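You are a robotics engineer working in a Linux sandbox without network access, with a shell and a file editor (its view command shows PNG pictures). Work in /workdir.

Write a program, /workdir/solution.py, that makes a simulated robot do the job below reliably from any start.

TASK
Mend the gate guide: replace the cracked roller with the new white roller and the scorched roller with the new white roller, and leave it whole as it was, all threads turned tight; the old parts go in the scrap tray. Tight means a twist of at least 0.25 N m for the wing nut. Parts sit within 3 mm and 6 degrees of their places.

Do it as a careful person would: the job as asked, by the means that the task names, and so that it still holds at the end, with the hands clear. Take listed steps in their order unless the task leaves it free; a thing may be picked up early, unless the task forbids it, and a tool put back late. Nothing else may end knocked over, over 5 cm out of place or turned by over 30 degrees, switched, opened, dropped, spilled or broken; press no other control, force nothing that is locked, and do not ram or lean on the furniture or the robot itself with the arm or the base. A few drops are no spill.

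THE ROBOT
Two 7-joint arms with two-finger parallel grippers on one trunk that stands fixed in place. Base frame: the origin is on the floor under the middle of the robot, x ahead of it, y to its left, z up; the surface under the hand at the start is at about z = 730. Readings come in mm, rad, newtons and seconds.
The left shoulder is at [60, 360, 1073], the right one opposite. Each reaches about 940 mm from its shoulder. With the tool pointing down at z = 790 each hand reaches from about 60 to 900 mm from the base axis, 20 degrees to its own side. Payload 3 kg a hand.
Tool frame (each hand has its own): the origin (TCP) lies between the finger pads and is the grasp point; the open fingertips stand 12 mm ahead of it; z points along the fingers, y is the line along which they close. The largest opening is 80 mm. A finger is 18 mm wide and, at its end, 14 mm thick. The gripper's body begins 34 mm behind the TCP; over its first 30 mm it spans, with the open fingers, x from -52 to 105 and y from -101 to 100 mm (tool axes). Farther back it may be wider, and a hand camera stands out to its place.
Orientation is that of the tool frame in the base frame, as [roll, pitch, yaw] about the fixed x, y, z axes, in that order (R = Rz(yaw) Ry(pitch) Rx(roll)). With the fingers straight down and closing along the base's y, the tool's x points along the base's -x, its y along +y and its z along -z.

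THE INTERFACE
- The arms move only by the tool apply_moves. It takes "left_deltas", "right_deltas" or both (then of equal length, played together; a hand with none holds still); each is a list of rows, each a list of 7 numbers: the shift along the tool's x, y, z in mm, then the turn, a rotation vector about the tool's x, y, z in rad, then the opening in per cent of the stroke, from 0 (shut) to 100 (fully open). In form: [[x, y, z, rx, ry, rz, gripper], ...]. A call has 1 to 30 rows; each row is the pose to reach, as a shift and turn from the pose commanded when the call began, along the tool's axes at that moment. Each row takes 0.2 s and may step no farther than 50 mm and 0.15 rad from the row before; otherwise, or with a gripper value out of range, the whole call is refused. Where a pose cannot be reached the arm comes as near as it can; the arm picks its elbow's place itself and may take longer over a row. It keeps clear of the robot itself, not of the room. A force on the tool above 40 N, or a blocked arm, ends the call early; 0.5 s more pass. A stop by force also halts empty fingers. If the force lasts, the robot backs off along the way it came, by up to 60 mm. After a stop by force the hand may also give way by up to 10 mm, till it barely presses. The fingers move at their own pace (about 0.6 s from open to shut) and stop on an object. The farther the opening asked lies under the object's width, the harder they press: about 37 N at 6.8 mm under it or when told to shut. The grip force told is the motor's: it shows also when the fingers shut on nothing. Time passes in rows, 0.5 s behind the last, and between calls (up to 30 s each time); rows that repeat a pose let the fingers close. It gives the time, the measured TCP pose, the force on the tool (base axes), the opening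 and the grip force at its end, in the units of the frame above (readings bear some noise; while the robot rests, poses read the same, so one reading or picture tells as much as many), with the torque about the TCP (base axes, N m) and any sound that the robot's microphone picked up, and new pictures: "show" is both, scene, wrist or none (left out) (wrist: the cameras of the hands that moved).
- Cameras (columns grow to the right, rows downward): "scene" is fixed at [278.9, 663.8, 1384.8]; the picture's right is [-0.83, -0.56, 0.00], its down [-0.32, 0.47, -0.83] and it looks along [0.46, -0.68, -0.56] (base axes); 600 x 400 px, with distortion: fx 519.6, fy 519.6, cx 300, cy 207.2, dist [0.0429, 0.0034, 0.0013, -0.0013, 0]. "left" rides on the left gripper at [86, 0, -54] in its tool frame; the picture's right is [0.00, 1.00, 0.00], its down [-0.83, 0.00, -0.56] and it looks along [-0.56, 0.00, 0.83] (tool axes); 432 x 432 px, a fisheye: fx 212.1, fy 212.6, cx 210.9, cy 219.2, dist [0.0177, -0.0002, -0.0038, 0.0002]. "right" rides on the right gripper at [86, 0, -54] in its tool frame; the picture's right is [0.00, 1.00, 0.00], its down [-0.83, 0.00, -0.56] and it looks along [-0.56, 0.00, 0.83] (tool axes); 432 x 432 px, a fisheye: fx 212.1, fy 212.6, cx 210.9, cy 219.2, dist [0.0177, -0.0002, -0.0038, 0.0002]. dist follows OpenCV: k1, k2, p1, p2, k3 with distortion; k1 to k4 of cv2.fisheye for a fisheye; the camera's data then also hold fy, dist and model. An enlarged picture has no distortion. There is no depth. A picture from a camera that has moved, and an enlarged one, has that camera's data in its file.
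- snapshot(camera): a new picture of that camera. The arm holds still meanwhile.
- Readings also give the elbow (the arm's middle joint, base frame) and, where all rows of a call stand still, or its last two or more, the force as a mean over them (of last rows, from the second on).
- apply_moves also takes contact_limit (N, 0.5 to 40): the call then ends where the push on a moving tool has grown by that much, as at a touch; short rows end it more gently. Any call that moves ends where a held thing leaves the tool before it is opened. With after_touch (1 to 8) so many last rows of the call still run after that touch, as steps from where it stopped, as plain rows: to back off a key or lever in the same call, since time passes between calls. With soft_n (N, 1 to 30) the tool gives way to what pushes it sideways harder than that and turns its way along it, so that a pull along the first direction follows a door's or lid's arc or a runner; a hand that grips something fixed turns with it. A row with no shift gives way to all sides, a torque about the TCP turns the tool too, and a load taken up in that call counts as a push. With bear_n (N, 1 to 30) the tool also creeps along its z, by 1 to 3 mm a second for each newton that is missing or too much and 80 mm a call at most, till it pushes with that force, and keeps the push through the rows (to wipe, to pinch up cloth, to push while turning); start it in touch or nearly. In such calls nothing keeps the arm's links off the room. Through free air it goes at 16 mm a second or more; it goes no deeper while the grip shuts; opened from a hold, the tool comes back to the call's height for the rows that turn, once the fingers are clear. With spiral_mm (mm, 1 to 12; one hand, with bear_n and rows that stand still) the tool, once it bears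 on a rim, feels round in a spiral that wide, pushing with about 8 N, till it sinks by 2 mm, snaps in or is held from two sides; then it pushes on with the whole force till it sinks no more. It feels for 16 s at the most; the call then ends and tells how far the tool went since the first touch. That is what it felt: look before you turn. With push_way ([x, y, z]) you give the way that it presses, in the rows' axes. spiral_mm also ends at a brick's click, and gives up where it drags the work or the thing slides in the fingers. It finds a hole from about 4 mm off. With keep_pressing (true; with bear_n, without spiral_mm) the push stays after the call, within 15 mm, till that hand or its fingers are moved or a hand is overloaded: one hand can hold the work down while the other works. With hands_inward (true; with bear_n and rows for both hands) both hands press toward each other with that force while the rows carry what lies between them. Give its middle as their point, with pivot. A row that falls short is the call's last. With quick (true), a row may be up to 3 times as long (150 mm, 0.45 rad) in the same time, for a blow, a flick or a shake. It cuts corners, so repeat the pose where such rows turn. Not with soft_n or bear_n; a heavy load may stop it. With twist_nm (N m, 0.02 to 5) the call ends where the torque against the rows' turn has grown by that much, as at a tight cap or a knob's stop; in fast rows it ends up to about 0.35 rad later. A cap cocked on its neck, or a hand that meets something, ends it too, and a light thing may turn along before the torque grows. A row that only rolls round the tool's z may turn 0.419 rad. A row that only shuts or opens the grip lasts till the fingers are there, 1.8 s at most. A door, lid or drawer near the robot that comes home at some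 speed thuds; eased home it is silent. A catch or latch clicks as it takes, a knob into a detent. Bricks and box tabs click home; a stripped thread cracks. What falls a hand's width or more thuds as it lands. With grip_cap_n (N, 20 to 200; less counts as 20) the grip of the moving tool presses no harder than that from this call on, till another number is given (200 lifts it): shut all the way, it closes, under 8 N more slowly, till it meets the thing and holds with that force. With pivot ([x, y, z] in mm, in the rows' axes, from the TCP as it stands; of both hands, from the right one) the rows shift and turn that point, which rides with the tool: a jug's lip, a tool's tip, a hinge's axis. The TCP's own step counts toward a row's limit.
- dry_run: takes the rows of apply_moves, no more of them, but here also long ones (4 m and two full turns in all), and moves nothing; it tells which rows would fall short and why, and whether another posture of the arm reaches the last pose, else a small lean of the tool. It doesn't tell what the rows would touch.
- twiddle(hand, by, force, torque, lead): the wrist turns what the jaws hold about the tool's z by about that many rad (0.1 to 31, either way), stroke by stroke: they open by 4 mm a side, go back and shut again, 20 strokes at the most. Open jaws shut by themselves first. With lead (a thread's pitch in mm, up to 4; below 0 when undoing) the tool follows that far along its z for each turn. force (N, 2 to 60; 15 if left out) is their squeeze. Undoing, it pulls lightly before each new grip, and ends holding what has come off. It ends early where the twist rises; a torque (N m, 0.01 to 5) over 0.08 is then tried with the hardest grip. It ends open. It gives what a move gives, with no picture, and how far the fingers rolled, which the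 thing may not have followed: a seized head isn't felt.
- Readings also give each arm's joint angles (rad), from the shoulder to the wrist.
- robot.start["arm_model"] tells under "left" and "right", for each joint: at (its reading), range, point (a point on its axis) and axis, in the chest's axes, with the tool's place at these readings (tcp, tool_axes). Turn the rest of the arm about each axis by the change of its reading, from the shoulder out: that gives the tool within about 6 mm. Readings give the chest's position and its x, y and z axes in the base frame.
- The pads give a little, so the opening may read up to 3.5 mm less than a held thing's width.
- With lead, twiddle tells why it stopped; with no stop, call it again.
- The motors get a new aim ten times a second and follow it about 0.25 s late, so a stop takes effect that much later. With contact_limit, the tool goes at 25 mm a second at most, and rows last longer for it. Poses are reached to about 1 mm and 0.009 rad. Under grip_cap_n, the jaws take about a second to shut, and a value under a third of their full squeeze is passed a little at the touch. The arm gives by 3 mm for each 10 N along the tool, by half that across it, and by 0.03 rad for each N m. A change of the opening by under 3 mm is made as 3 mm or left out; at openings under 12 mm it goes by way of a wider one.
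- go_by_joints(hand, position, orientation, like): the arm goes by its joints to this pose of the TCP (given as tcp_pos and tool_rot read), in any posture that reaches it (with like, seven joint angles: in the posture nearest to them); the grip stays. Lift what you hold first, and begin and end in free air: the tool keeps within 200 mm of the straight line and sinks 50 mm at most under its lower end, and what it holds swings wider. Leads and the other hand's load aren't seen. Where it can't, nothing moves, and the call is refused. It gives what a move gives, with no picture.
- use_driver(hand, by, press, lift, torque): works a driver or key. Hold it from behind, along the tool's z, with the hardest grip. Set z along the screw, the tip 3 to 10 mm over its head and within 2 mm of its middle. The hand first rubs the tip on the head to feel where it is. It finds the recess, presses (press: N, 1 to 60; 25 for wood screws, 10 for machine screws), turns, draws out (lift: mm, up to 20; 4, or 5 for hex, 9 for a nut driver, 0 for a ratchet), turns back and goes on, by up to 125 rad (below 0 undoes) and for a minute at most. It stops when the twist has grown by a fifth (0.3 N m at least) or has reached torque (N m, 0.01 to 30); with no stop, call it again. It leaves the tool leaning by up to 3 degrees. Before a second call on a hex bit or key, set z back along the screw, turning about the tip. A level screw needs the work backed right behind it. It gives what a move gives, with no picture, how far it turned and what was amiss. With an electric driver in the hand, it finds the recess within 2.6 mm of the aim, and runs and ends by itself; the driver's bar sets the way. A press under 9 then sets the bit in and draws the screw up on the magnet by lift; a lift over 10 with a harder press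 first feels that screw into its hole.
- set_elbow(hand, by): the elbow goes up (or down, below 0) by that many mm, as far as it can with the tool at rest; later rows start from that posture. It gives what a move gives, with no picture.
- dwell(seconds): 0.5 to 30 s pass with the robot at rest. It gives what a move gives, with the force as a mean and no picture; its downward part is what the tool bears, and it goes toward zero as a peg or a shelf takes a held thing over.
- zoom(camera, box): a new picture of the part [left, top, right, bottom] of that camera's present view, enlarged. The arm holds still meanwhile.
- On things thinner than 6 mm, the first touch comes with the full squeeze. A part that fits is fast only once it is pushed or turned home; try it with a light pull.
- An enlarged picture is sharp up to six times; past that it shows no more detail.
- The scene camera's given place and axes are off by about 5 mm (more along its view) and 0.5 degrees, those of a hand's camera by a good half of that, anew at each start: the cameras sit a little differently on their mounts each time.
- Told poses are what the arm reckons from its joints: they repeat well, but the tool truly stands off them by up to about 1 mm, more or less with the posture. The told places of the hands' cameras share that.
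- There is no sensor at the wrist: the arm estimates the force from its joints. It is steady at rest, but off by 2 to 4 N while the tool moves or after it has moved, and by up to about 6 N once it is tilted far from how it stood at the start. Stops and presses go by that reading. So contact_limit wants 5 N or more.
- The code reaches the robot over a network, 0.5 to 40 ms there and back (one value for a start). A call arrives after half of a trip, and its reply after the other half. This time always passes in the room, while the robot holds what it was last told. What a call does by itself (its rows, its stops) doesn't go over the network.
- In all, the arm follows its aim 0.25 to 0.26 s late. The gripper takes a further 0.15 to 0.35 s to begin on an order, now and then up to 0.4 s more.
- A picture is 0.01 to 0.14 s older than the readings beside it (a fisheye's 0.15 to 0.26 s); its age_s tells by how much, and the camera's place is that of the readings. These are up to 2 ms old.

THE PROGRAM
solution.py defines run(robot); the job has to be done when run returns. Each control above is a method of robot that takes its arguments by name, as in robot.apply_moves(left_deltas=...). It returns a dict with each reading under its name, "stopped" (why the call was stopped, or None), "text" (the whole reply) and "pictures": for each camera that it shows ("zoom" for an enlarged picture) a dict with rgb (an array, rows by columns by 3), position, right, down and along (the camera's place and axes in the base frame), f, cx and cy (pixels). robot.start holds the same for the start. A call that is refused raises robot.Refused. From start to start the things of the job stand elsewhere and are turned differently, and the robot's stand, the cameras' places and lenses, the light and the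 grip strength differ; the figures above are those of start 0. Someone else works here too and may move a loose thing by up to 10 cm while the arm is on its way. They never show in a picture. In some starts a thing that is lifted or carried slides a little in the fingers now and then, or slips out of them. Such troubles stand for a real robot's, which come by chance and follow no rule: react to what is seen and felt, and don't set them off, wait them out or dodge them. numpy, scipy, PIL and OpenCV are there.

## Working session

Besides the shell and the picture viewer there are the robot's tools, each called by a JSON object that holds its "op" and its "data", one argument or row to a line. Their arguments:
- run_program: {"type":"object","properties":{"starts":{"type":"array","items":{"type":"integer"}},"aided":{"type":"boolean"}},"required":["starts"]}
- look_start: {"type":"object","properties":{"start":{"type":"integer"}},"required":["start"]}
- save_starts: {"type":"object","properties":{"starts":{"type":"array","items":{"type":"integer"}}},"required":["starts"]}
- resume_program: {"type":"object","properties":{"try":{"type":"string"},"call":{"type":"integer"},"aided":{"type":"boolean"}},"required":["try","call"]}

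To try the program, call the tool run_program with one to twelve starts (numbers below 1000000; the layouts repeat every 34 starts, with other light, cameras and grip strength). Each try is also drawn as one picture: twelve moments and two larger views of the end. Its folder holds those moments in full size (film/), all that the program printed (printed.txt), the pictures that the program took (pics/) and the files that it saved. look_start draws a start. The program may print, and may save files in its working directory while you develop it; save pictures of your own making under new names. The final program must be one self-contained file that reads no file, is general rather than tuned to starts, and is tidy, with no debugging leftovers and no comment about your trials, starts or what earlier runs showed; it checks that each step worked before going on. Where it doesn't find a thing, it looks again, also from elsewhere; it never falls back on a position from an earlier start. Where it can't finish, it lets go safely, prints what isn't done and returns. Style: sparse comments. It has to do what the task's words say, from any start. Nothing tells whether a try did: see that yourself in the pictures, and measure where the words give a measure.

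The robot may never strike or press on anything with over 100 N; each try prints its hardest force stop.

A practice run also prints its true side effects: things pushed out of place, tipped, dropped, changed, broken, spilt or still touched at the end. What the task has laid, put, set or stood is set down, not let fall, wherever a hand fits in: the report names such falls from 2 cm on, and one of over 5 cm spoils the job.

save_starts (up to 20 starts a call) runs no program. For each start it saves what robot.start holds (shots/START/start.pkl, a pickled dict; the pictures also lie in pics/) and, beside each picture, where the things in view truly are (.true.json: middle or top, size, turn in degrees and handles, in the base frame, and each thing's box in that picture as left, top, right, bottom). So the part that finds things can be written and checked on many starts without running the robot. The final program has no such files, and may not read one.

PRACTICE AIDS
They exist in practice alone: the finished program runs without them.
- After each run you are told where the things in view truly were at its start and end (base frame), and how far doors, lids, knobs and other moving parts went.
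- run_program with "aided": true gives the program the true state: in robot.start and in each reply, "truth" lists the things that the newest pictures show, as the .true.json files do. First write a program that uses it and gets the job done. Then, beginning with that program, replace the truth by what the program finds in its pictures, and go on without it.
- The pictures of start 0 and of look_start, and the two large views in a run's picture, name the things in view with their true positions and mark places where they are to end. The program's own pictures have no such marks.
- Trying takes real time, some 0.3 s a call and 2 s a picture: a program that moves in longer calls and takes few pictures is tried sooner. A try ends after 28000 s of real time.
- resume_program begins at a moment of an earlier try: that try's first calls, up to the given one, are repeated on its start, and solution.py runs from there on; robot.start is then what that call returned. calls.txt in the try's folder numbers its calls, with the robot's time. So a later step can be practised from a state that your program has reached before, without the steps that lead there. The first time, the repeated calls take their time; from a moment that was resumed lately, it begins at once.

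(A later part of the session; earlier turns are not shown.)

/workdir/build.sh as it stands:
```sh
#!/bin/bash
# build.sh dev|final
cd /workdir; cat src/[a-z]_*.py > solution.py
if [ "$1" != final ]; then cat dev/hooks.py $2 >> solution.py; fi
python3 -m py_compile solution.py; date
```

```bash
cd /workdir && cat src/e_scene.py
```

```text
# ---------------------------------------------------------------- where things are, and how the hands get to them

Place = namedtuple("Place", "support local")
Plan = namedtuple("Plan", "cost hand tool width place")
FINGER_ROOM, HEADROOM = 22.0, 62.0


def clearance(frame, boxes, points):
    local = frame.inv() @ points
    local = local[(np.abs(local[:, :2]) < 135).all(1) & (local[:, 2] < boxes[:, 1, 2].max() + 30)]
    return np.maximum(boxes[:, None, 0] - local, local - boxes[:, None, 1]).max(-1).min(initial=30)


def effort(hand, tool, opening, obstacles):
    """How awkward a pose is for this hand; infinite if it can't be had."""
    stretch, heading = hand.stretch(tool), hand.heading(tool)
    inward = -(rot(z=-hand.bearing(tool.p)) @ tool.R)[0, 2]
    if stretch > FULL_STRETCH or abs(heading + hand.side * PI / 4) > 2.6 or inward > 0.5:
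        return np.inf
    room = clearance(tool, hand_boxes(opening), obstacles)
    if room < 2.5 or (tool @ BODY_CORNERS)[:, 2].min() < hand.floor + 3:
        return np.inf
    return 0.3 * abs(heading) + max(0, stretch - 675) / 25 + max(0, 14 - room) / 5 + 2.5 * np.arccos(min(1, -tool.R[2, 2]))


def standing(part, hold):
    """The part's pose on level ground, as upright as the hand that holds it so can bring it."""
    axis = np.cross(hold.R[:, 2], -UP)
    for angle in np.arange(0, PI, 0.05):
        R = rot(*axis * angle / max(norm(axis), 1e-9))
        pose = Pose(R=R).raised(2.5 - (part.shape.edges[:, :3] @ R[2]).min() if angle else 0)
        if (pose @ hold @ BODY_CORNERS)[:, 2].min() > 3.5:
            break
    return pose


class Workspace:
    def __init__(self, robot):
        self.hands = [Hand(robot, "left"), Hand(robot, "right")]
        self.board = Board("board", Pose([730, 0, BOARD_TOP]))
        self.bracket = self.tray = self.bar = None
        self.nuts, self.old, self.new, self.things = [], [], [], []
        self.dice = np.random.default_rng(0)

    @property
    def parts(self):
        return [thing for thing in self.things if isinstance(thing, Part)]

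    def nearest_hand(self, p):
        return min(self.hands, key=lambda hand: norm(p - hand.shoulder))

    def ground(self, hand, points, things=()):
        """Height of the table, the board, the tray or the bracket's base, and of further things, under the points."""
        level = hand.floor - BOARD_THICK * (self.board.gap_to(points) > 0)
        return np.max([level] + [thing.surface(points) for thing in things], 0)

    def supports(self, thing):
        return [self.bracket, self.tray] if isinstance(thing, Part) else []

    def stands_level(self, thing):
        ground = self.ground(self.nearest_hand(thing.middle), thing.pose.p, self.supports(thing))
        return thing.pose.tilt < 0.06 and abs(thing.pose.p[2] - ground) < 3.5

    def on_posts(self, part):
        holes = self.bracket.pose.inv() @ part.pose @ part.holes
        return any(np.hypot(abs(x) - POST_X[1], y) < 8 and z < STUD_TOP + 3 for x, y, z in holes)

    def off_seat(self, part):
        return (self.bracket.pose @ part.seat).inv() @ part.pose

    def seated(self, part, above=0.0):
        holes = self.off_seat(part) @ part.holes
        return (norm(np.abs(holes[:, :2]) - np.abs(part.holes)[:, :2]).max() < 4
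                and abs(holes[:, 2].mean() - above) < 3 and part.pose.tilt < 0.08)

    def update(self, thing, pose):
        """Takes a new pose, with the thing's ends named as before; what sits on the bracket goes along with it."""
        if thing.period and pose.R[:, 0] @ thing.pose.R[:, 0] < 0:
            pose = pose @ Pose(R=rot(z=PI))
        if thing is self.bracket:
            for part in filter(self.on_posts, self.parts):
                part.pose = pose @ thing.pose.inv() @ part.pose
        thing.pose = pose

    def obstacles(self, but=None):
        """Points on all things, and on the card that leans behind the board."""
        card = [(Board.half[0] + 22 + 0.7 * z, y, z) for y in range(-430, 431, 20) for z in range(0, 261, 20)]
        return np.vstack([self.board.pose @ card] + [t.pose @ t.shape.edges[::2, :3] for t in self.things if t is not but])

    def parking(self, part, near):
        """Free places on the board, the best first."""
        spots = self.board.pose @ grid(ORIGIN, np.subtract(Board.half, 40), 20)
        ranked = []
        for turn in (0, PI / 4, -PI / 4, PI / 2) if isinstance(part, Bar) else (0,):
            R = rot(z=part.pose.yaw + turn)
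            marks = spots[:, None] + np.outer([-1, 0, 1], R[:, 0]) * (part.half[0] - 25)
            room = np.min([t.gap_to(marks).min(1) for t in self.things if t is not part], 0) - 25
            reach = np.min([norm((spots - hand.shoulder)[:, :2]) for hand in self.hands], 0)
            cost = norm((spots - near)[:, :2]) + 5 * np.maximum(0, 60 - room) + 3 * np.maximum(0, reach - 700) + 40 * abs(turn)
            free = (room > 20) & (self.board.gap_to(marks) < -39).all(1)
            ranked += [(cost[k], Pose(spots[k], R)) for k in np.flatnonzero(free)]
        poses = []
        for _, pose in sorted(ranked, key=first):
            if len(poses) < 6 and all(norm(pose.p - other.p) > 45 for other in poses):
                poses.append(pose)
        if not poses:
            raise Trouble("there is no room on the board")
        return [Place(self.board, self.board.pose.inv() @ pose) for pose in poses]

    def tray_places(self, part):
        spots = [np.array([x, y, TRAY_FLOOR]) for x in (-41, 41, -50, 50, 0) for y in (0, -18, 18, -29, 29)]
        free = [p for p in spots if all(t.gap_to(self.tray.pose @ p) > 29 for t in self.parts if t is not part)]
        free.sort(key=lambda p: abs(p[1]) + 3 * abs(abs(p[0]) - 41))
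        return [Place(self.tray, Pose(p)) for p in free[:6]]

    def picking(self, hand, part, obstacles, shake):
        """For each kind of hold the easiest way to take the part, as (effort, tool, width), the best first."""
        best, own = {}, part.pose @ part.shape.edges[::3, :3]
        for kind, hold, width in part.holds():
            tool, lean, boxes = part.pose @ hold, 0, hand_boxes(width + FINGER_ROOM)
            if part.period:
                tool, lean = hand.lean_into_reach(tool, tool.p)
            tips = tool @ corners(boxes[:2])
            lift = max(0, (self.ground(hand, tips, [self.bracket]) + 1 - tips[:, 2]).max())
            tool = tool.raised(lift)
            cost = effort(hand, tool, width + FINGER_ROOM, obstacles) + 25 * lean + 0.2 * lift + shake * self.dice.random()
            if lift < 12.5 and cost < best.get(kind, (np.inf,))[0] and clearance(tool, boxes, own) > 0.5:
                best[kind] = cost, tool, width
        return sorted(best.values(), key=first)

    def placing(self, hand, part, hold, width, place, obstacles):
        """The easiest way to bring the part, held so, to the place, as (effort, tool)."""
        target = Pose(at_height(place.support.pose.p, hand.floor), place.support.pose.R) @ place.local
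        posture = Pose() if place.support is self.bracket else standing(part, hold)
        heading = hand.attitude(target @ posture @ hold)[2]
        now, options = hand.attitude(hand.aim)[2] - heading, []
        for turn in [0] if isinstance(part, Bar) else [now, *(hand.bearing(target.p) - heading + turns(24))]:
            tool, lean = hand.lean_into_reach(target.turned(turn) @ posture @ hold, target.p)
            there = hand.load is part and turn == now and norm((tool.p - hand.aim.p)[:2]) < 25
            options.append((effort(hand, tool, width + FINGER_ROOM, obstacles) + 25 * lean + 15 * posture.tilt - there, tool))
        return min(options, key=first)

    def plan(self, part, places, hands, shake=0.0):
        """The easiest hand and hold that take the part to one of the places; `shake` varies the choice."""
        best, obstacles = Plan(np.inf, None, None, None, None), self.obstacles(part)
        for hand in hands:
            idle = 0.8 * (norm(hand.aim.p - hand.home.p) < 10)
            for cost, tool, width in self.picking(hand, part, obstacles, shake):
                for rank, place in enumerate(places):
                    if idle + cost + 0.25 * rank < best.cost:
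                        rest = self.placing(hand, part, part.pose.inv() @ tool, width, place, obstacles)[0]
                        best = min(best, Plan(idle + cost + 0.25 * rank + rest, hand, tool, width, place), key=first)
        return best if best.hand else None

    def travel(self, hand, goal, alone=True):
        """Up, across and down to the goal, over all that stands on the board, with the other hand out of the way."""
        for other in self.hands:
            if alone and other is not hand and norm(other.aim.p - other.home.p) > 10:
                self.travel(other, other.home, alone=False)
        start, obstacles, part = hand.aim, self.obstacles(hand.load), hand.load
        if norm((goal.p - start.p)[:2]) < 12 and norm(rotvec(start.R.T @ goal.R)) < 0.15:
            return hand.move(goal, settle=True)
        bodies = [(Pose(), hand_boxes(max(hand.width, hand.opening)))]
        if part:
            bodies.append((hand.load_pose, np.array([[(-part.half[0], -part.half[1], 0), (*part.half, part.height)]])))
        extremes = np.vstack([frame @ corners(boxes) for frame, boxes in bodies])
        for z in np.arange(min(start.p[2], goal.p[2]), max(start.p[2], goal.p[2], BOARD_TOP + 260) + 10, 10):
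            a, b = (Pose(at_height(end.p, max(z, end.p[2])), end.R) for end in (start, goal))
            if all((pose @ extremes)[:, 2].min() > BOARD_TOP + Roller.height + 6
                   and all(clearance(pose @ frame, boxes, obstacles) > 14 for frame, boxes in bodies)
                   for pose, _ in hand.line(a, b, 10)):
                break
        a, b = (hand.lean_into_reach(end, end.p, FULL_STRETCH + 4)[0] for end in (a, b))
        return hand.move(a, b, goal, step=32 if part else 42, settle=True)


# ---------------------------------------------------------------- finding things

def is_white(tint):
    return (tint.min(-1) > 0.25) & (tint[..., 2] - tint[..., 1] > -0.06) & (tint[..., 2] - tint[..., 0] < 0.7)


def is_blue(tint):
    return tint[..., 2] - tint[..., 0] > 0.7


def is_red(tint):
    return tint[..., 0] - tint[..., 1] > 0.35


class Lookout(Workspace):
    def tints(self, view, points):
        """Colours relative to the board's, which takes out the camera's cast and exposure."""
        board = view.colours(self.board.pose @ grid(ORIGIN, np.subtract(Board.half, 10), 8))
        board = board[np.isfinite(board[:, 0])]
        return view.colours(points) - (np.median(board, 0) if len(board) else np.nan)

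    def focus(self, views, thing):
        """Tells the views what may hide the thing from them."""
        for view in views:
            hand = view.hand
            view.cover = fingers(view.opening).blank().moved(view.tool)
            for other in self.things:
                if other not in (thing, self.tray):
                    view.cover += other.shape.blank().moved(view.tool @ hand.load_pose if other is hand.load else other.pose)

    def viewpoint(self, hand, target, height, heading=0.0):
        """A pose over the target, or as near to that as the arm gets, with the camera turned to it."""
        bearing = hand.bearing(target)
        for back in range(10, 700, 10):
            p = at_height(target - back * rot(z=bearing)[:, 0], BOARD_TOP + height)
            tool = Pose(p, tool_axes(bearing, min(0.7, np.arctan2(back - 10, height))) @ rot(z=-heading))
            if hand.stretch(tool) < EASY_STRETCH - 15:
                break
        return tool

    def views_round(self, hand, target, radius, height, headings):
        views = []
        for heading in headings:
            self.travel(hand, self.viewpoint(hand, target, height, heading * hand.side))
            views.append(hand.look(target, radius))
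            views[-1].mask_hand()
        return views

    def overview(self, x, y, z):
        views = []
        for hand in self.hands:
            self.travel(hand, Pose([x, y * hand.side, z], tool_axes(0, 0.3)), alone=False)
            views.append(hand.look())
            views[-1].mask_hand()
        return views

    def find_coloured(self, views, kind, name, probes, test):
        """Seeks one more thing of a kind on the board, where the probe points show its colour."""
        spots = self.board.pose @ grid(ORIGIN, np.subtract(Board.half, 15), 5)
        share = np.max([test(self.tints(view, spots[:, None] + probes)).mean(1) for view in views], 0)
        free = np.all([share > 0.3] + [thing.gap_to(spots) > 22 for thing in self.things], 0)
        if free.any():
            postures = [Pose().turned(self.board.pose.yaw - a) for a in turns(36 if kind.period else 1, PI)]
            poses = search(views, kind.shape, postures, spots[free], 5, keep=4)
            score, pose = max((best_fit([view], kind.shape, poses, [6, 6, 0, 0, 0, 0.1 * kind.period], 4) for view in views), key=first)
            if score > 0.3:
                self.things.append(kind(name, pose))

    def take_stock(self, views):
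        poses = search(views, BOARD, [Pose().turned(a) for a in around(0.36, 0.025)], grid(self.board.pose.p, (200, 330), 10), 10)
        self.board.pose = best_fit(views, BOARD, poses, [10, 10, 0, 0, 0, 0.03], 8)[1]
        self.things = []
        self.find_coloured(views, Bracket, "bracket", grid(BASE_TOP * UP, 36, 12), is_blue)
        self.find_coloured(views, Tray, "scrap tray", grid(TRAY_FLOOR * UP, 36, 12), is_red)
        for _ in POST_X:
            self.find_coloured(views, Roller, "white roller", grid(35 * UP, 10, 10), is_white)
        if len(self.things) < 4:
            return False
        self.bracket, self.tray, *self.new = self.things
        self.bar = Bar("bridge bar", None, Pose(BAR_SEAT * UP))
        self.nuts = [Nut("wing nut", None, Pose([x, 0, NUT_SEAT])) for x in POST_X]
        self.old = [Roller("old roller", None, Pose([x, 0, ROLLER_SEAT])) for x in POST_X]
        for part in (self.bar, *self.nuts, *self.old):
            part.pose = self.bracket.pose @ part.seat
            self.things.append(part)
        return True

    def calibrate(self, hand):
        """Fits the camera's seat on the hand and the guide's pose together, from the fingers and three views."""
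        views = self.views_round(hand, self.bracket.middle, 115, 175, (-1.2, 0, 1.2))
        own = hand.find_own_fingers()
        guide = sum((part.shape.blank().moved(part.seat) for part in self.nuts + self.old), BRACKET + BAR.moved(self.bar.seat))
        pose = self.bracket.pose
        for step, rise in ((3, 0), (1, 2)):
            poses = search(views, guide, [pose.turned(a / 100) for a in around(7 * step, step)], grid(ORIGIN, 3 * step ** 2, step, rise), step)
            score, pose = best_fit(views, guide, poses, [3, 3, 1, 0, 0, 0.03], step)
        if score < 0.5:
            return False
        mount = hand.mount
        terms = [(v, guide, lambda x, v=v: (v.tool @ nudged(mount, x[:6])).inv() @ nudged(pose, x[6:])) for v in views]
        terms.append((own, fingers(own.opening), lambda x: nudged(mount, x[:6]).inv()))
        x = fit_edges(terms, [1, 1, 1, 0.004, 0.004, 0.004, 2, 2, 1, 0, 0, 0.02], 1.3)
        hand.mount = nudged(mount, x[:6])
        self.update(self.bracket, nudged(pose, x[6:]))
        hand.floor = self.bracket.pose.p[2]
        # The cracked roller is the paler one.
        flange = ring(23, 7).edges[:, :3]
        self.old.sort(key=lambda old: -np.nansum([self.tints(view, old.pose @ flange)[:, 0] for view in views]))
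        return True

    def survey(self):
        for station in ((590, 190, 1060), (520, 300, 1120), (660, 170, 1020), (620, 330, 1000)):
            if self.take_stock(self.overview(*station)):
                hands = sorted(self.hands, key=lambda hand: -norm(self.nuts[0].middle - hand.shoulder))
                if all(self.calibrate(hand) for hand in hands):
                    return
            for hand in self.hands:
                self.travel(hand, hand.home, alone=False)
        raise Trouble("the guide, the tray and two white rollers were not all found")

    def sight(self, hand, thing):
        """Looks closely where the thing should be, from two sides if its height is unsure. True if it is there."""
        level, step = self.stands_level(thing), thing.grain
        if thing in self.parts and self.on_posts(thing):
            self.sight(hand, self.bracket)
        views = [hand.look(thing.middle, thing.radius + 14)]
        if level:
            start = Pose(at_height(thing.pose.p, self.ground(hand, thing.pose.p, self.supports(thing))), rot(z=thing.pose.yaw))
            spots, spread = grid(ORIGIN, 8 * step, step), [2, 2, 0.1, 0.003, 0.003, 0.02 * thing.period]
        else:
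            start, spots, spread = thing.pose, grid(ORIGIN, 4, step, 12), [2, 2, 2, 0.05, 0.05, 0.06]
            inward = -np.copysign(1.3, hand.heading(hand.aim) + hand.side * PI / 4)
            for way in map(hand.roll, (inward, -inward, inward / 2, -inward / 2)):
                if all(np.isfinite(effort(hand, pose.raised(-6), STROKE, self.obstacles())) for pose, _ in way):
                    hand.play(way)
                    views.append(hand.look(thing.middle, thing.radius + 14))
                    break
        self.focus(views, thing)
        spins = around(PI / 2, 0.17) if isinstance(thing, Nut) else around(2 * thing.period, 1) * step / thing.half[0]
        poses = search(views, thing.shape, [start @ Pose(R=rot(z=a)) for a in spins], spots, step)
        score, pose = best_fit(views, thing.shape, poses, spread, min(step, 1.6))
        if score >= thing.least_score:
            self.update(thing, pose)
        return score >= thing.least_score

    def sight_load(self, hand):
        """Measures how the part sits in the fingers. False if that can't be made out."""
        part, held = hand.load, hand.load_pose
        view = hand.look(hand.pose @ held @ (part.height / 2 * UP), part.radius + 8)
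        view.cover = fingers(view.opening).blank().moved(view.tool)
        spins = around(0.65 if isinstance(part, Nut) else 0, 0.15)
        postures = [view.tool @ Pose(R=rot(y=a)) @ held @ Pose(R=rot(z=b)) for a in around(0.5, 0.08) for b in spins]
        slides = grid(ORIGIN, 16, 2)[:, [0, 2, 1]] @ view.tool.R.T
        fits = []
        for pose in [view.tool @ held] + search([view], part.shape, postures, slides, 2):
            local, play = view.tool.inv() @ pose, 1.5 if fits else 0.2
            x = fit_edges([(view, part.shape, lambda x: hand.mount.inv() @ nudged(Pose(), x) @ local)],
                          [1.5, 1, play, 0.02, 0.05, 0.1 if isinstance(part, Nut) else 0.01], 1.6)
            local = nudged(Pose(), x) @ local
            fits.append((view.score(part.shape, view.tool @ local) + (0 if fits else 0.04), local))
        score, local = max(fits, key=first)
        if score > 0.4:
            hand.load_pose = local
        return score > 0.4

    def candidates(self, views, thing, tilts, centre, reach):
        """Likely poses of the thing: at rest on the ground or on other things, or threaded on a post."""
        others, low = [t for t in self.things if t is not thing], np.subtract(centre, reach + 120)[:2]
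        field = grid(centre, reach + 120, 2).reshape(reach + 121, -1, 3)
        floors = np.dstack([self.ground(views[0].hand, field, under) for under in (self.supports(thing), others)])
        hull_points = thing.shape.edges[::len(thing.shape.edges) // 90, :3]

        def settle(posture, spots):
            points = posture @ hull_points
            i, j = np.round((spots[:, None, :2] + points[:, :2] - low) / 2).astype(int).T
            below, above = (floors[j, i] - points[:, 2, None, None]).max(0).T
            return np.vstack([np.column_stack([spots[:, :2], below]), np.column_stack([spots[:, :2], above])[above > below]])

        postures = thing.postures(tilts)
        poses = search(views, thing.shape, postures, grid(centre, reach, 4), 4, 8, settle)
        posts = self.bracket.pose @ [(x, 0, z) for x in POST_X for z in np.arange(ROLLER_SEAT, STUD_TOP + 1, 2)]
        for hole in thing.holes:
            poses += search(views, thing.shape, [Pose(R=p.R) @ Pose(-hole) for p in postures if p.tilt < 0.4], posts, 3, 4)
        twins = [t.middle for t in others if type(t) is type(thing)]
        return [pose for pose in poses if all(norm(pose @ (thing.height / 2 * UP) - p) > 0.8 * thing.height for p in twins)]

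    def looks_like(self, views, thing, pose):
        if not isinstance(thing, Roller):
            return True
        probes = pose @ grid(Roller.height / 2 * UP, 12, 6, 18)
        return (max(is_white(self.tints(view, probes)).mean() for view in views) > 0.3) == (thing in self.new)

    def hunt(self, thing):
        """Seeks a thing that is not where it was: near there, then all over the board and round it."""
        last = at_height(thing.middle, BOARD_TOP + 20)
        beat = [self.board.pose @ (x, y, 20) for x in (-200, 90) for y in (-420, -140, 140, 420)]
        stations = [(last, thing.rests, 130), (last, thing.leans, 70)]
        stations += [(p, thing.rests, 150) for p in sorted(beat, key=lambda p: norm(p - last))]
        stations += [(t.middle, thing.leans, 130) for t in self.supports(thing)]
        for centre, tilts, reach in stations:
            if not tilts:
                continue
            hand = self.nearest_hand(centre)
            views = self.views_round(hand, centre, reach + thing.radius, 215, (-0.8, 0.8))
            poses = self.candidates(views, thing, tilts, centre, reach)
            for step, least in ((3, thing.least_score - 0.12), (1.6, thing.least_score)):
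                self.focus(views, thing)
                score, pose = best_fit(views, thing.shape, poses, [3, 3, 2, 0.1, 0.1, 0.1], step) if poses else (0, None)
                if score < least or not self.looks_like(views, thing, pose):
                    break
                if step < 3:
                    return self.update(thing, pose)
                centre, poses = pose @ (thing.height / 2 * UP), [pose]
                height = 170 if self.bracket.gap_to(centre) < 60 else 125
                views = self.views_round(self.nearest_hand(centre), centre, thing.radius + 14, height, (0.8, -0.8))
        raise Trouble(f"the {thing.name} is nowhere to be seen")

    def find(self, hand, thing):
        """True if the thing is where it was thought to be; if not, it is sought and the hands have moved."""
        if self.sight(hand, thing):
            return True
        if thing in self.parts and self.on_posts(thing):
            self.visit(self.bracket)
        self.hunt(thing)
        return False

    def visit(self, thing):
        hand = self.nearest_hand(thing.middle)
        self.travel(hand, self.viewpoint(hand, thing.middle, 170))
        self.find(hand, thing)
```

```bash
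cd /workdir && cat src/f_job.py dev/hooks.py lg.sh
```

```text
# ---------------------------------------------------------------- the job

FORK, FORK_CLEAR, FORK_LAG = 25.0, 60.0, 0.77
TIGHT = 0.55


class Job(Lookout):
    def let_go(self, hand):
        part, hand.load = hand.load, None
        part.pose = hand.pose @ hand.load_pose
        self.withdraw(hand, max(hand.width, part.grips[0][1]) + FINGER_ROOM)

    def withdraw(self, hand, opening):
        hand.grip(opening)
        hand.move(hand.aim.raised(HEADROOM), step=20, settle=True)

    def pick(self, part, plan):
        hand = plan.hand
        hand.opening = plan.width + FINGER_ROOM
        self.travel(hand, plan.tool.raised(HEADROOM))
        reached = hand.lower(plan.tool, 8) < 3
        if reached:
            hand.grip(0)
        if not reached or abs(hand.width - plan.width) > 5:
            self.withdraw(hand, plan.width + FINGER_ROOM)
            return False
        rise = hand.floor + STUD_TOP + 10 - (part.pose @ part.holes)[:, 2].min() if self.on_posts(part) else 8
        hand.load, hand.load_pose = part, hand.pose.inv() @ part.pose
        if hand.move(hand.aim.raised(rise), step=4, contact_limit=12):
            return True
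        hand.lower(plan.tool, 0)
        self.let_go(hand)
        return False

    def put(self, hand, place):
        """Carries the load to the place and lets go; sets it down on the board if it won't go there."""
        part, misses = hand.load, 0

        def aim():
            cost, tool = self.placing(hand, part, hand.load_pose.inv(), hand.width, place, self.obstacles(part))
            return tool if np.isfinite(cost) else None

        for attempt in range(16):
            on_posts = place.support is self.bracket
            entry = STUD_TOP - place.local.p[2] if on_posts else 0
            hover, tool = entry + 22 if on_posts else HEADROOM, aim()
            if tool is None or misses > (3 if on_posts else 0) or attempt == 9:
                places = self.parking(part, hand.aim.p)
                place, misses = places[attempt % len(places)], 0
                continue
            aside = self.bracket.pose.R[:, 1] * np.sign(self.bracket.pose.R[:, 1] @ (hand.shoulder - tool.p))
            if not self.travel(hand, tool.raised(hover).shifted(75 * aside * (on_posts and part is self.bar))):
                continue
            if place.support is not self.board and not self.find(hand, place.support):
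                continue
            self.travel(hand, tool.raised(hover))
            if not self.sight_load(hand) and on_posts:
                misses += 2
            exact = aim()
            if exact is None or norm(exact.p - tool.p) > 12 or norm(rotvec(exact.R.T @ tool.R)) > 0.1:
                continue
            exact = exact.shifted(1.2 * (misses > 0) * rot(z=2.1 * misses)[:, 0])
            if hand.lower(exact.raised(0.5), entry + 4) < (2.5 if on_posts else 3.5 if attempt < 4 else 25):
                return self.let_go(hand)
            misses += 1
            hand.move(exact.raised(hover), step=10)
        raise Trouble(f"the {part.name} could not be set down")

    def carry(self, part, plan):
        """One try at a plan. Afterwards the hand is empty and the part has been seen again."""
        hand = plan.hand
        try:
            picked = self.pick(part, plan)
            if picked:
                self.put(hand, plan.place)
        except Slipped as slip:
            print(slip)
            picked, hand.load, fell_from = True, None, (hand.pose @ hand.load_pose).p
            if norm((fell_from - part.pose.p)[:2]) > 10:
                part.pose = Pose(at_height(fell_from, hand.floor), rot(z=(hand.pose @ hand.load_pose).yaw))
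            self.withdraw(hand, plan.width + FINGER_ROOM)
        self.find(hand, part)
        return picked

    def bring(self, part, places, arrived):
        """Moves the part until it is seen to have arrived, by way of the board where one hold can't do it."""
        failures = 0
        for _ in range(14):
            if isinstance(part, Nut) and self.on_posts(part) and not arrived():
                self.unscrew(part)
            if arrived():
                return
            plan = None if part.toppled else self.plan(part, places(), self.hands, failures)
            plan = plan or self.plan(part, self.parking(part, np.array([600, 0, BOARD_TOP])), self.hands, failures)
            if plan is None:
                raise Trouble(f"no hand can take the {part.name} where it lies")
            plan.hand.opening = STROKE
            self.travel(plan.hand, plan.tool.raised(HEADROOM))
            if not self.find(plan.hand, part):
                continue
            plan = self.plan(part, [plan.place], [plan.hand], failures)
            if plan is None or not self.carry(part, plan):
                failures += 1
                for other in self.parts if failures == 2 else []:
                    if other is not part and not self.on_posts(other) and other.gap_to(part.middle) < 200:
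                        self.visit(other)
        raise Trouble(f"the {part.name} could not be brought to its place")

    def lay_aside(self, part):
        self.bring(part, lambda: self.parking(part, part.middle),
                   lambda: self.stands_level(part) and self.bracket.gap_to(part.middle) > 10)

    def scrap(self, part):
        self.bring(part, lambda: self.tray_places(part),
                   lambda: self.tray.gap_to(part.middle) < -12 and part.middle[2] < BOARD_TOP + TRAY_FLOOR + 32)

    def mount(self, part, above=0.0):
        self.bring(part, lambda: [Place(self.bracket, part.seat.raised(above))], lambda: self.seated(part, above))

    # The fingers stand round a wing nut's hub like a fork and push its wings, half a turn at a time.

    def fork(self, hand, nut):
        bearing = hand.bearing(nut.pose.p)
        upright = Pose(nut.pose.p + 18 * UP, tool_axes(bearing + wrap(nut.pose.yaw - bearing, PI)))
        tool, lean = hand.lean_into_reach(upright, upright.p, EASY_STRETCH)
        return tool.raised(max(-2, 35 * lean - 2 - self.rise_of(nut)))

    def rise_of(self, nut):
        return float(np.clip(self.off_seat(nut).p[2], 0, THREAD_LENGTH))

    def engage(self, hand, nut):
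        hand.opening = FORK_CLEAR
        self.travel(hand, self.fork(hand, nut).raised(46))
        if not self.find(hand, nut) or not self.on_posts(nut) or nut.pose.tilt > 0.12:
            return False
        tool, hand.opening = self.fork(hand, nut), FORK + 12
        hand.move(tool.raised(32))
        if hand.lower(tool, 8) > 3:
            hand.move(tool.raised(46))
            return False
        hand.grip(FORK)
        return True

    def swing_back(self, hand, by):
        hand.opening = FORK_CLEAR
        way = hand.roll(by)
        hand.play([(hand.aim, FORK_CLEAR)] + way + [(way[-1][0], FORK)])

    def disengage(self, hand, nut, back):
        hand.grip(FORK + 16)
        hand.play(hand.roll(back))
        nut.pose = Pose(at_height(nut.pose.p, hand.aim.p[2] - 16), rot(z=hand.attitude(hand.aim)[2]))
        hand.opening = FORK_CLEAR
        hand.move(hand.aim.raised(46), step=20, settle=True)

    def unscrew(self, nut):
        hand = self.nearest_hand(nut.middle)
        if not self.engage(hand, nut):
            return
        left = THREAD_LENGTH - self.rise_of(nut)
        hand.play(hand.roll(PI / 2 - hand.heading(hand.aim), step=0.15))
        for stroke in range(int(np.ceil(2 * left / THREAD_PITCH)) + 2):
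            self.swing_back(hand, -PI)
            climb = float(np.clip(left, 0, THREAD_PITCH / 2))
            hand.play(hand.roll(PI, climb, 0.41 if stroke else 0.2))
            left -= climb
        self.swing_back(hand, -PI)
        hand.play(hand.roll(PI / 2 + FORK_LAG))
        self.disengage(hand, nut, -FORK_LAG)

    def pull_tight(self, hand, slack):
        """Turns on in small steps, reading the twist at rest. True once it is surely tight."""
        twists = []
        for _ in range(12):
            hand.play(hand.roll(-0.03))
            twists.append(hand.twist - slack)
            if len(twists) > 1 and min(twists[-2:]) > TIGHT - 0.15 and np.mean(twists[-2:]) > TIGHT:
                return True
            if len(twists) > 4 and np.mean(twists[-3:]) < 0.2:
                break
        return False

    def run_down(self, hand, nut):
        left, slack = self.rise_of(nut), [hand.twist]
        for _ in range(int(2 * left / THREAD_PITCH) + 8):
            before = hand.heading(hand.aim)
            by = max(before + PI / 2, 0.01)
            sink = float(np.clip(left, 0, by * THREAD_PITCH / (2 * PI)))
            free = hand.play(hand.roll(-by, -sink, 0.41 if left > 2.6 else 0.11), twist_nm=0.6 if left > 2.6 else 0.45)
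            left -= (before - hand.heading(hand.aim)) * THREAD_PITCH / (2 * PI)
            if free:
                slack.append(hand.twist)
                self.swing_back(hand, PI)
            elif self.pull_tight(hand, np.median(slack)):
                return True
        return False

    def screw_on(self, nut):
        for attempt in range(7):
            if attempt in (2, 4):
                self.lay_aside(nut)
            if not self.seated(nut, self.rise_of(nut)):
                self.mount(nut, THREAD_LENGTH)
            hand = self.nearest_hand(nut.middle)
            if self.engage(hand, nut):
                tight = self.run_down(hand, nut)
                self.disengage(hand, nut, FORK_LAG)
                if self.find(hand, nut) and tight and self.seated(nut):
                    return
        raise Trouble("a wing nut does not come tight")

    def replace(self, index):
        old = self.old[index]
        new = min((roller for roller in self.new if roller.seat is None),
                  key=lambda roller: -old.seat.p[0] * (self.bracket.pose.inv() @ roller.pose.p)[0])
        self.scrap(old)
        new.seat = old.seat
        self.mount(new)

    def check_tray(self):
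        for old in self.old:
            self.visit(old)
            self.scrap(old)

    def steps(self):
        return [("find the parts", self.survey),
                ("take off the first wing nut", lambda: self.lay_aside(self.nuts[0])),
                ("take off the second wing nut", lambda: self.lay_aside(self.nuts[1])),
                ("take off the bar", lambda: self.lay_aside(self.bar)),
                ("replace the cracked roller", lambda: self.replace(0)),
                ("replace the scorched roller", lambda: self.replace(1)),
                ("put the bar back", lambda: self.mount(self.bar)),
                ("screw the first wing nut tight", lambda: self.screw_on(self.nuts[0])),
                ("screw the second wing nut tight", lambda: self.screw_on(self.nuts[1])),
                ("check the scrap tray", self.check_tray)]

    def stand_clear(self, hand):
        if hand.load:
            try:
                self.put(hand, self.parking(hand.load, hand.aim.p)[0])
            except Slipped:
                hand.load = None
            except Trouble:
                hand.lower(Pose(at_height(hand.aim.p, hand.floor + 13), hand.aim.R), 0)
                self.let_go(hand)
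        hand.grip(max(hand.opening, FORK_CLEAR))
        self.travel(hand, hand.home, alone=False)


def run(robot):
    job = Job(robot)
    steps = job.steps()
    try:
        while steps:
            steps[0][1]()
            steps.pop(0)
        print("The gate guide is mended and the old rollers are in the scrap tray.")
    except (Trouble, robot.Refused) as trouble:
        print(f"Stopped: {trouble}. Not done: {', '.join(name for name, _ in steps)}.")
    for hand in sorted(job.hands, key=lambda hand: hand.load is None):
        try:
            job.stand_clear(hand)
        except (Trouble, robot.Refused) as trouble:
            print(f"The {hand.name} hand is not clear: {trouble}.")


# ======== development hooks
import pickle, time, traceback, io
_S = dict(t=0, calls=0, truth=[], views=[], job=None, ev=[])
np.set_printoptions(precision=1, suppress=True, linewidth=250)
def log(*a):
    with open('log.txt', 'a') as f: print(f"{_S['calls']:4d} {_S['t']:6.1f}", *a, file=f)
class Proxy:
    def __init__(s, r): s._r = r; s.start = r.start; s.Refused = r.Refused; _S['truth'] = r.start.get('truth', [])
    def __getattr__(s, n):
        def f(**kw):
            rep = getattr(s._r, n)(**kw); _S['calls'] += 1; _S['t'] = rep.get('time_s', _S['t'])
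            if rep.get('pictures'): _S['truth'] = rep.get('truth', [])
            odd = [l for l in rep['text'].split('\n') if not l.startswith(('left_', 'right_', 'chest', 'time_s', 'left joints', 'right joints')) and 'it has an f' not in l and 'every row' not in l]
            if odd and n != 'snapshot': log('   !', n, ' | '.join(odd)[:230])
            return rep
        return f
def _true(name, mid):
    key = {'old roller': ('cracked roller', 'scorched roller'), 'bracket': ('guide bracket',)}.get(name, (name,))
    c = [t for t in _S['truth'] if t['name'] in key and 'centre' in t]
    return min(c, key=lambda t: norm(np.array(t['centre']) - mid)) if c else None
def _cmp(th, pose=None):
    pose = pose or th.pose; mid = pose @ (th.height / 2 * UP); t = _true(th.name, mid)
    s = f"{th.name} {mid} yaw {np.degrees(pose.yaw):.1f} tilt {np.degrees(pose.tilt):.1f}"
    return s + (f" | ERR {mid - t['centre']} true yaw {t.get('yaw')} tilt {t.get('tilt')}" if t else '')
def _wrap(cls, name, after=None, before=None):
    f = getattr(cls, name)
    def g(*a, **k):
        if before: before(*a, **k)
        r = f(*a, **k)
        if after: after(r, *a, **k)
        return r
    setattr(cls, name, g)
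def _P(p): return None if p is None else (p.p, p.R)
def _view(v, hand, *a, **k):
    j = _S['job']; pic = dict(v.lens); pic['rgb'] = cv2.imencode('.png', np.asarray(pic['rgb']))[1]
    _S['views'].append(dict(pic=pic, hand=hand.name, mount=_P(hand.mount), width=hand.width, call=_S['calls'], truth=_S['truth'], who=[f.name for f in traceback.extract_stack() if f.name not in ('g', '_view')][-3:],
        floor=getattr(hand, 'floor', None), board=_P(j.board.pose), things=[(type(t).__name__, t.name, _P(t.pose), _P(getattr(t, 'seat', None)), getattr(t, 'mounted', False)) for t in j.things],
        load=j.things.index(hand.load) if hand.load else None, load_pose=_P(hand.load_pose), part=_S.get('part')))
_bf = best_fit
def best_fit(*a, **k):
    r = _bf(*a, **k); _S['score'] = r[0]; return r
def _v(): return f"v{len(_S['views']) - 1}"
def _part(j, h, p, *a, **k): _S['part'] = j.things.index(p)
def _load(r, j, h):
    v = _S['view']; sc = v.score(h.load.shape, v.tool @ h.load_pose); d = h.load_pose @ _S['held'].inv()
    log('  load', _v(), r, f"{sc:.2f} w {h.width} slid {d.p} {np.degrees(rotvec(d.R))}", _cmp(h.load, v.tool @ h.load_pose))
_wrap(Hand, 'look', lambda v, *a, **k: (_S.update(view=v), _view(v, *a, **k)))
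_wrap(Job, 'sight', lambda r, j, h, p, *a, **k: log('  brack' if p is j.bracket and r else '  sight', _v(), h.name, r, f"{_S['score']:.2f}", _cmp(p)), _part)
_wrap(Job, 'sight_load', _load, lambda j, h: _S.update(held=h.load_pose))
_wrap(Job, 'calibrate', lambda r, j, h: log('  calib', _v(), h.name, r, f"{_S['score']:.2f}", h.mount.p - MOUNT.p, np.degrees(rotvec(h.mount.R @ MOUNT.R.T)).round(2).tolist(), j.old[0].seat.p[0], _cmp(j.bracket)),
      lambda j, h: [log('  found', _cmp(t)) for t in j.things[:4] if len(_S['views']) < 5])
_wrap(Job, 'hunt', lambda r, j, p, *a, **k: log('  HUNTED', _v(), f"{_S['score']:.2f} cpu {time.process_time():.0f}", _cmp(p)), lambda j, p, *a, **k: (_part(j, None, p), log('  HUNT', p.name, f"cpu {time.process_time():.0f}")))
_wrap(Job, 'candidates', lambda r, j, v, t, tilts, c, reach: log('  station', _v(), len(tilts), c, len(r), _true(t.name, t.middle) and [_true(t.name, t.middle).get(k) for k in ('centre', 'tilt')]))
_wrap(Job, 'pick', lambda r, j, p, pl: r or log('  pick False'), lambda j, p, pl: log('  pick', pl.hand.name, p.name, pl.width, pl.tool.p, np.degrees(pl.hand.attitude(pl.tool)), f"stretch {pl.hand.stretch(pl.tool):.0f} cost {pl.cost:.1f} to", pl.place.support.name))
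_wrap(Hand, 'lower', lambda r, h, g, *a, **k: log('  lower', f"short {r:.1f} off {h.pose.p - g.p} w {h.width} stretch {h.stretch(g):.0f}", h.load and h.load.name))
_wrap(Job, 'pull_tight', lambda r, j, h, s: log('  tight', r, f"slack {s:.2f}", _S.pop('tw')), lambda *a: _S.update(tw=[]))
_wrap(Job, 'unscrew', None, lambda j, n: log('  unscrew'))
_wrap(Job, 'run_down', None, lambda j, h, n: log('  run_down', f"{j.rise_of(n):.1f}"))
_wrap(Hand, 'read', lambda r, h, rep: _S.get('tw', []).append(h.twist))
_steps = Job.steps
def steps(self):
    _S['job'] = self
    return [(name, (lambda name=name, step=step: (_S.update(step=name), log('STEP', name, f"cpu {time.process_time():.0f}"), step()))) for name, step in _steps(self)]
Job.steps = steps
_run = run
def run(robot):
    try: _run(Proxy(robot))
    except Exception: log('CRASH', traceback.format_exc()); print('CRASH')
    finally: log('END', f"cpu {time.process_time():.0f}"); pickle.dump(_S['views'], open('views.pkl', 'wb'))
#!/bin/bash
# lg.sh run start from to
awk -v a=${3:-0} -v b=${4:-99999} '$1>=a && $1<=b' /workdir/runs/$1_start$2/log.txt | grep -v " brack " | sed -e 's/  */ /g; s/\[ /[/g; s/ \]/]/g; s/; the commanded pose is now.*//; s/apply_moves //; s/true yaw/ty/' | cut -c1-190
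```

```bash
cd /workdir && ./build.sh dev
```

```text
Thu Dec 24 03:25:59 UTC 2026
```

{"op": "run_program", "data": {
  "starts": [3,5],
  "aided": true
}}

```text
start 3: the program ran to its end; ended at 1032 s after 530 calls; force stops 0; side effects: none; picture: runs/017_start3/film.png
truly, at the start (base frame, mm): guide bracket middle [788.0, -59.0, 794.0], turned -37.0 degrees; white roller middle [813.0, -271.0, 768.0], turned 69.0 degrees; white roller middle [802.0, -455.0, 768.0], turned 91.0 degrees; bridge bar middle [788.0, -59.0, 827.0], turned -37.0 degrees; wing nut middle [747.0, -27.0, 844.0], turned -37.0 degrees; wing nut middle [830.0, -90.0, 844.0], turned -37.0 degrees; cracked roller middle [747.0, -27.0, 794.0], turned -37.0 degrees; scorched roller middle [830.0, -90.0, 794.0], turned -37.0 degrees; scrap tray top [831.0, 177.0, 746.0], turned -92.0 degrees; brown job board middle [741.0, -90.0, 736.0], turned -92.0 degrees
truly, at the end (base frame, mm): guide bracket middle [787.0, -56.0, 794.0], turned -37.0 degrees; white roller middle [745.0, -25.0, 794.0], turned 82.0 degrees; white roller middle [828.0, -88.0, 794.0], turned 113.0 degrees; bridge bar middle [786.0, -56.0, 827.0], turned -37.0 degrees; wing nut middle [745.0, -25.0, 844.0], turned 169.0 degrees; wing nut middle [828.0, -88.0, 844.0], turned -10.0 degrees; cracked roller middle [832.0, 218.0, 772.0], turned -24.0 degrees; scorched roller middle [797.0, 139.0, 772.0], turned -10.0 degrees; scrap tray top [831.0, 177.0, 746.0], turned -92.0 degrees; cloth middle [602.0, -661.0, 741.0], its own corners [[629.0, -701.0, 731.0], [663.0, -602.0, 731.0], [526.0, -580.0, 731.0], [537.0, -721.0, 733.0]], 54% lying open
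The gate guide is mended and the old rollers are in the scrap tray.

start 5: the program ran to its end; ended at 842 s after 413 calls; force stops 0; side effects: none; picture: runs/017_start5/film.png
truly, at the start (base frame, mm): guide bracket middle [673.0, -118.0, 794.0], turned -120.0 degrees; white roller middle [836.0, -138.0, 768.0], turned -179.0 degrees; white roller middle [772.0, -290.0, 768.0], turned 177.0 degrees; bridge bar middle [673.0, -118.0, 827.0], turned -120.0 degrees; wing nut middle [699.0, -73.0, 844.0], turned -120.0 degrees; wing nut middle [647.0, -163.0, 844.0], turned -120.0 degrees; cracked roller middle [699.0, -73.0, 794.0], turned -120.0 degrees; scorched roller middle [647.0, -163.0, 794.0], turned -120.0 degrees; scrap tray top [779.0, 261.0, 746.0], turned -89.0 degrees; scrap tray middle [779.0, 261.0, 756.0], turned -89.0 degrees; brown job board middle [701.0, -10.0, 736.0], turned -89.0 degrees
truly, at the end (base frame, mm): guide bracket middle [672.0, -117.0, 794.0], turned -120.0 degrees; white roller middle [697.0, -72.0, 794.0], turned -170.0 degrees; white roller middle [646.0, -162.0, 794.0], turned -165.0 degrees; bridge bar middle [671.0, -117.0, 827.0], turned -120.0 degrees; wing nut middle [698.0, -72.0, 844.0], turned -2.0 degrees; wing nut middle [646.0, -162.0, 844.0], turned 169.0 degrees; cracked roller middle [779.0, 301.0, 772.0], turned -94.0 degrees; scorched roller middle [777.0, 221.0, 772.0], turned -147.0 degrees; scrap tray top [779.0, 261.0, 746.0], turned -89.0 degrees; cloth middle [552.0, -611.0, 741.0], its own corners [[579.0, -651.0, 731.0], [613.0, -552.0, 731.0], [476.0, -530.0, 731.0], [487.0, -671.0, 733.0]], 54% lying open
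The gate guide is mended and the old rollers are in the scrap tray.
```

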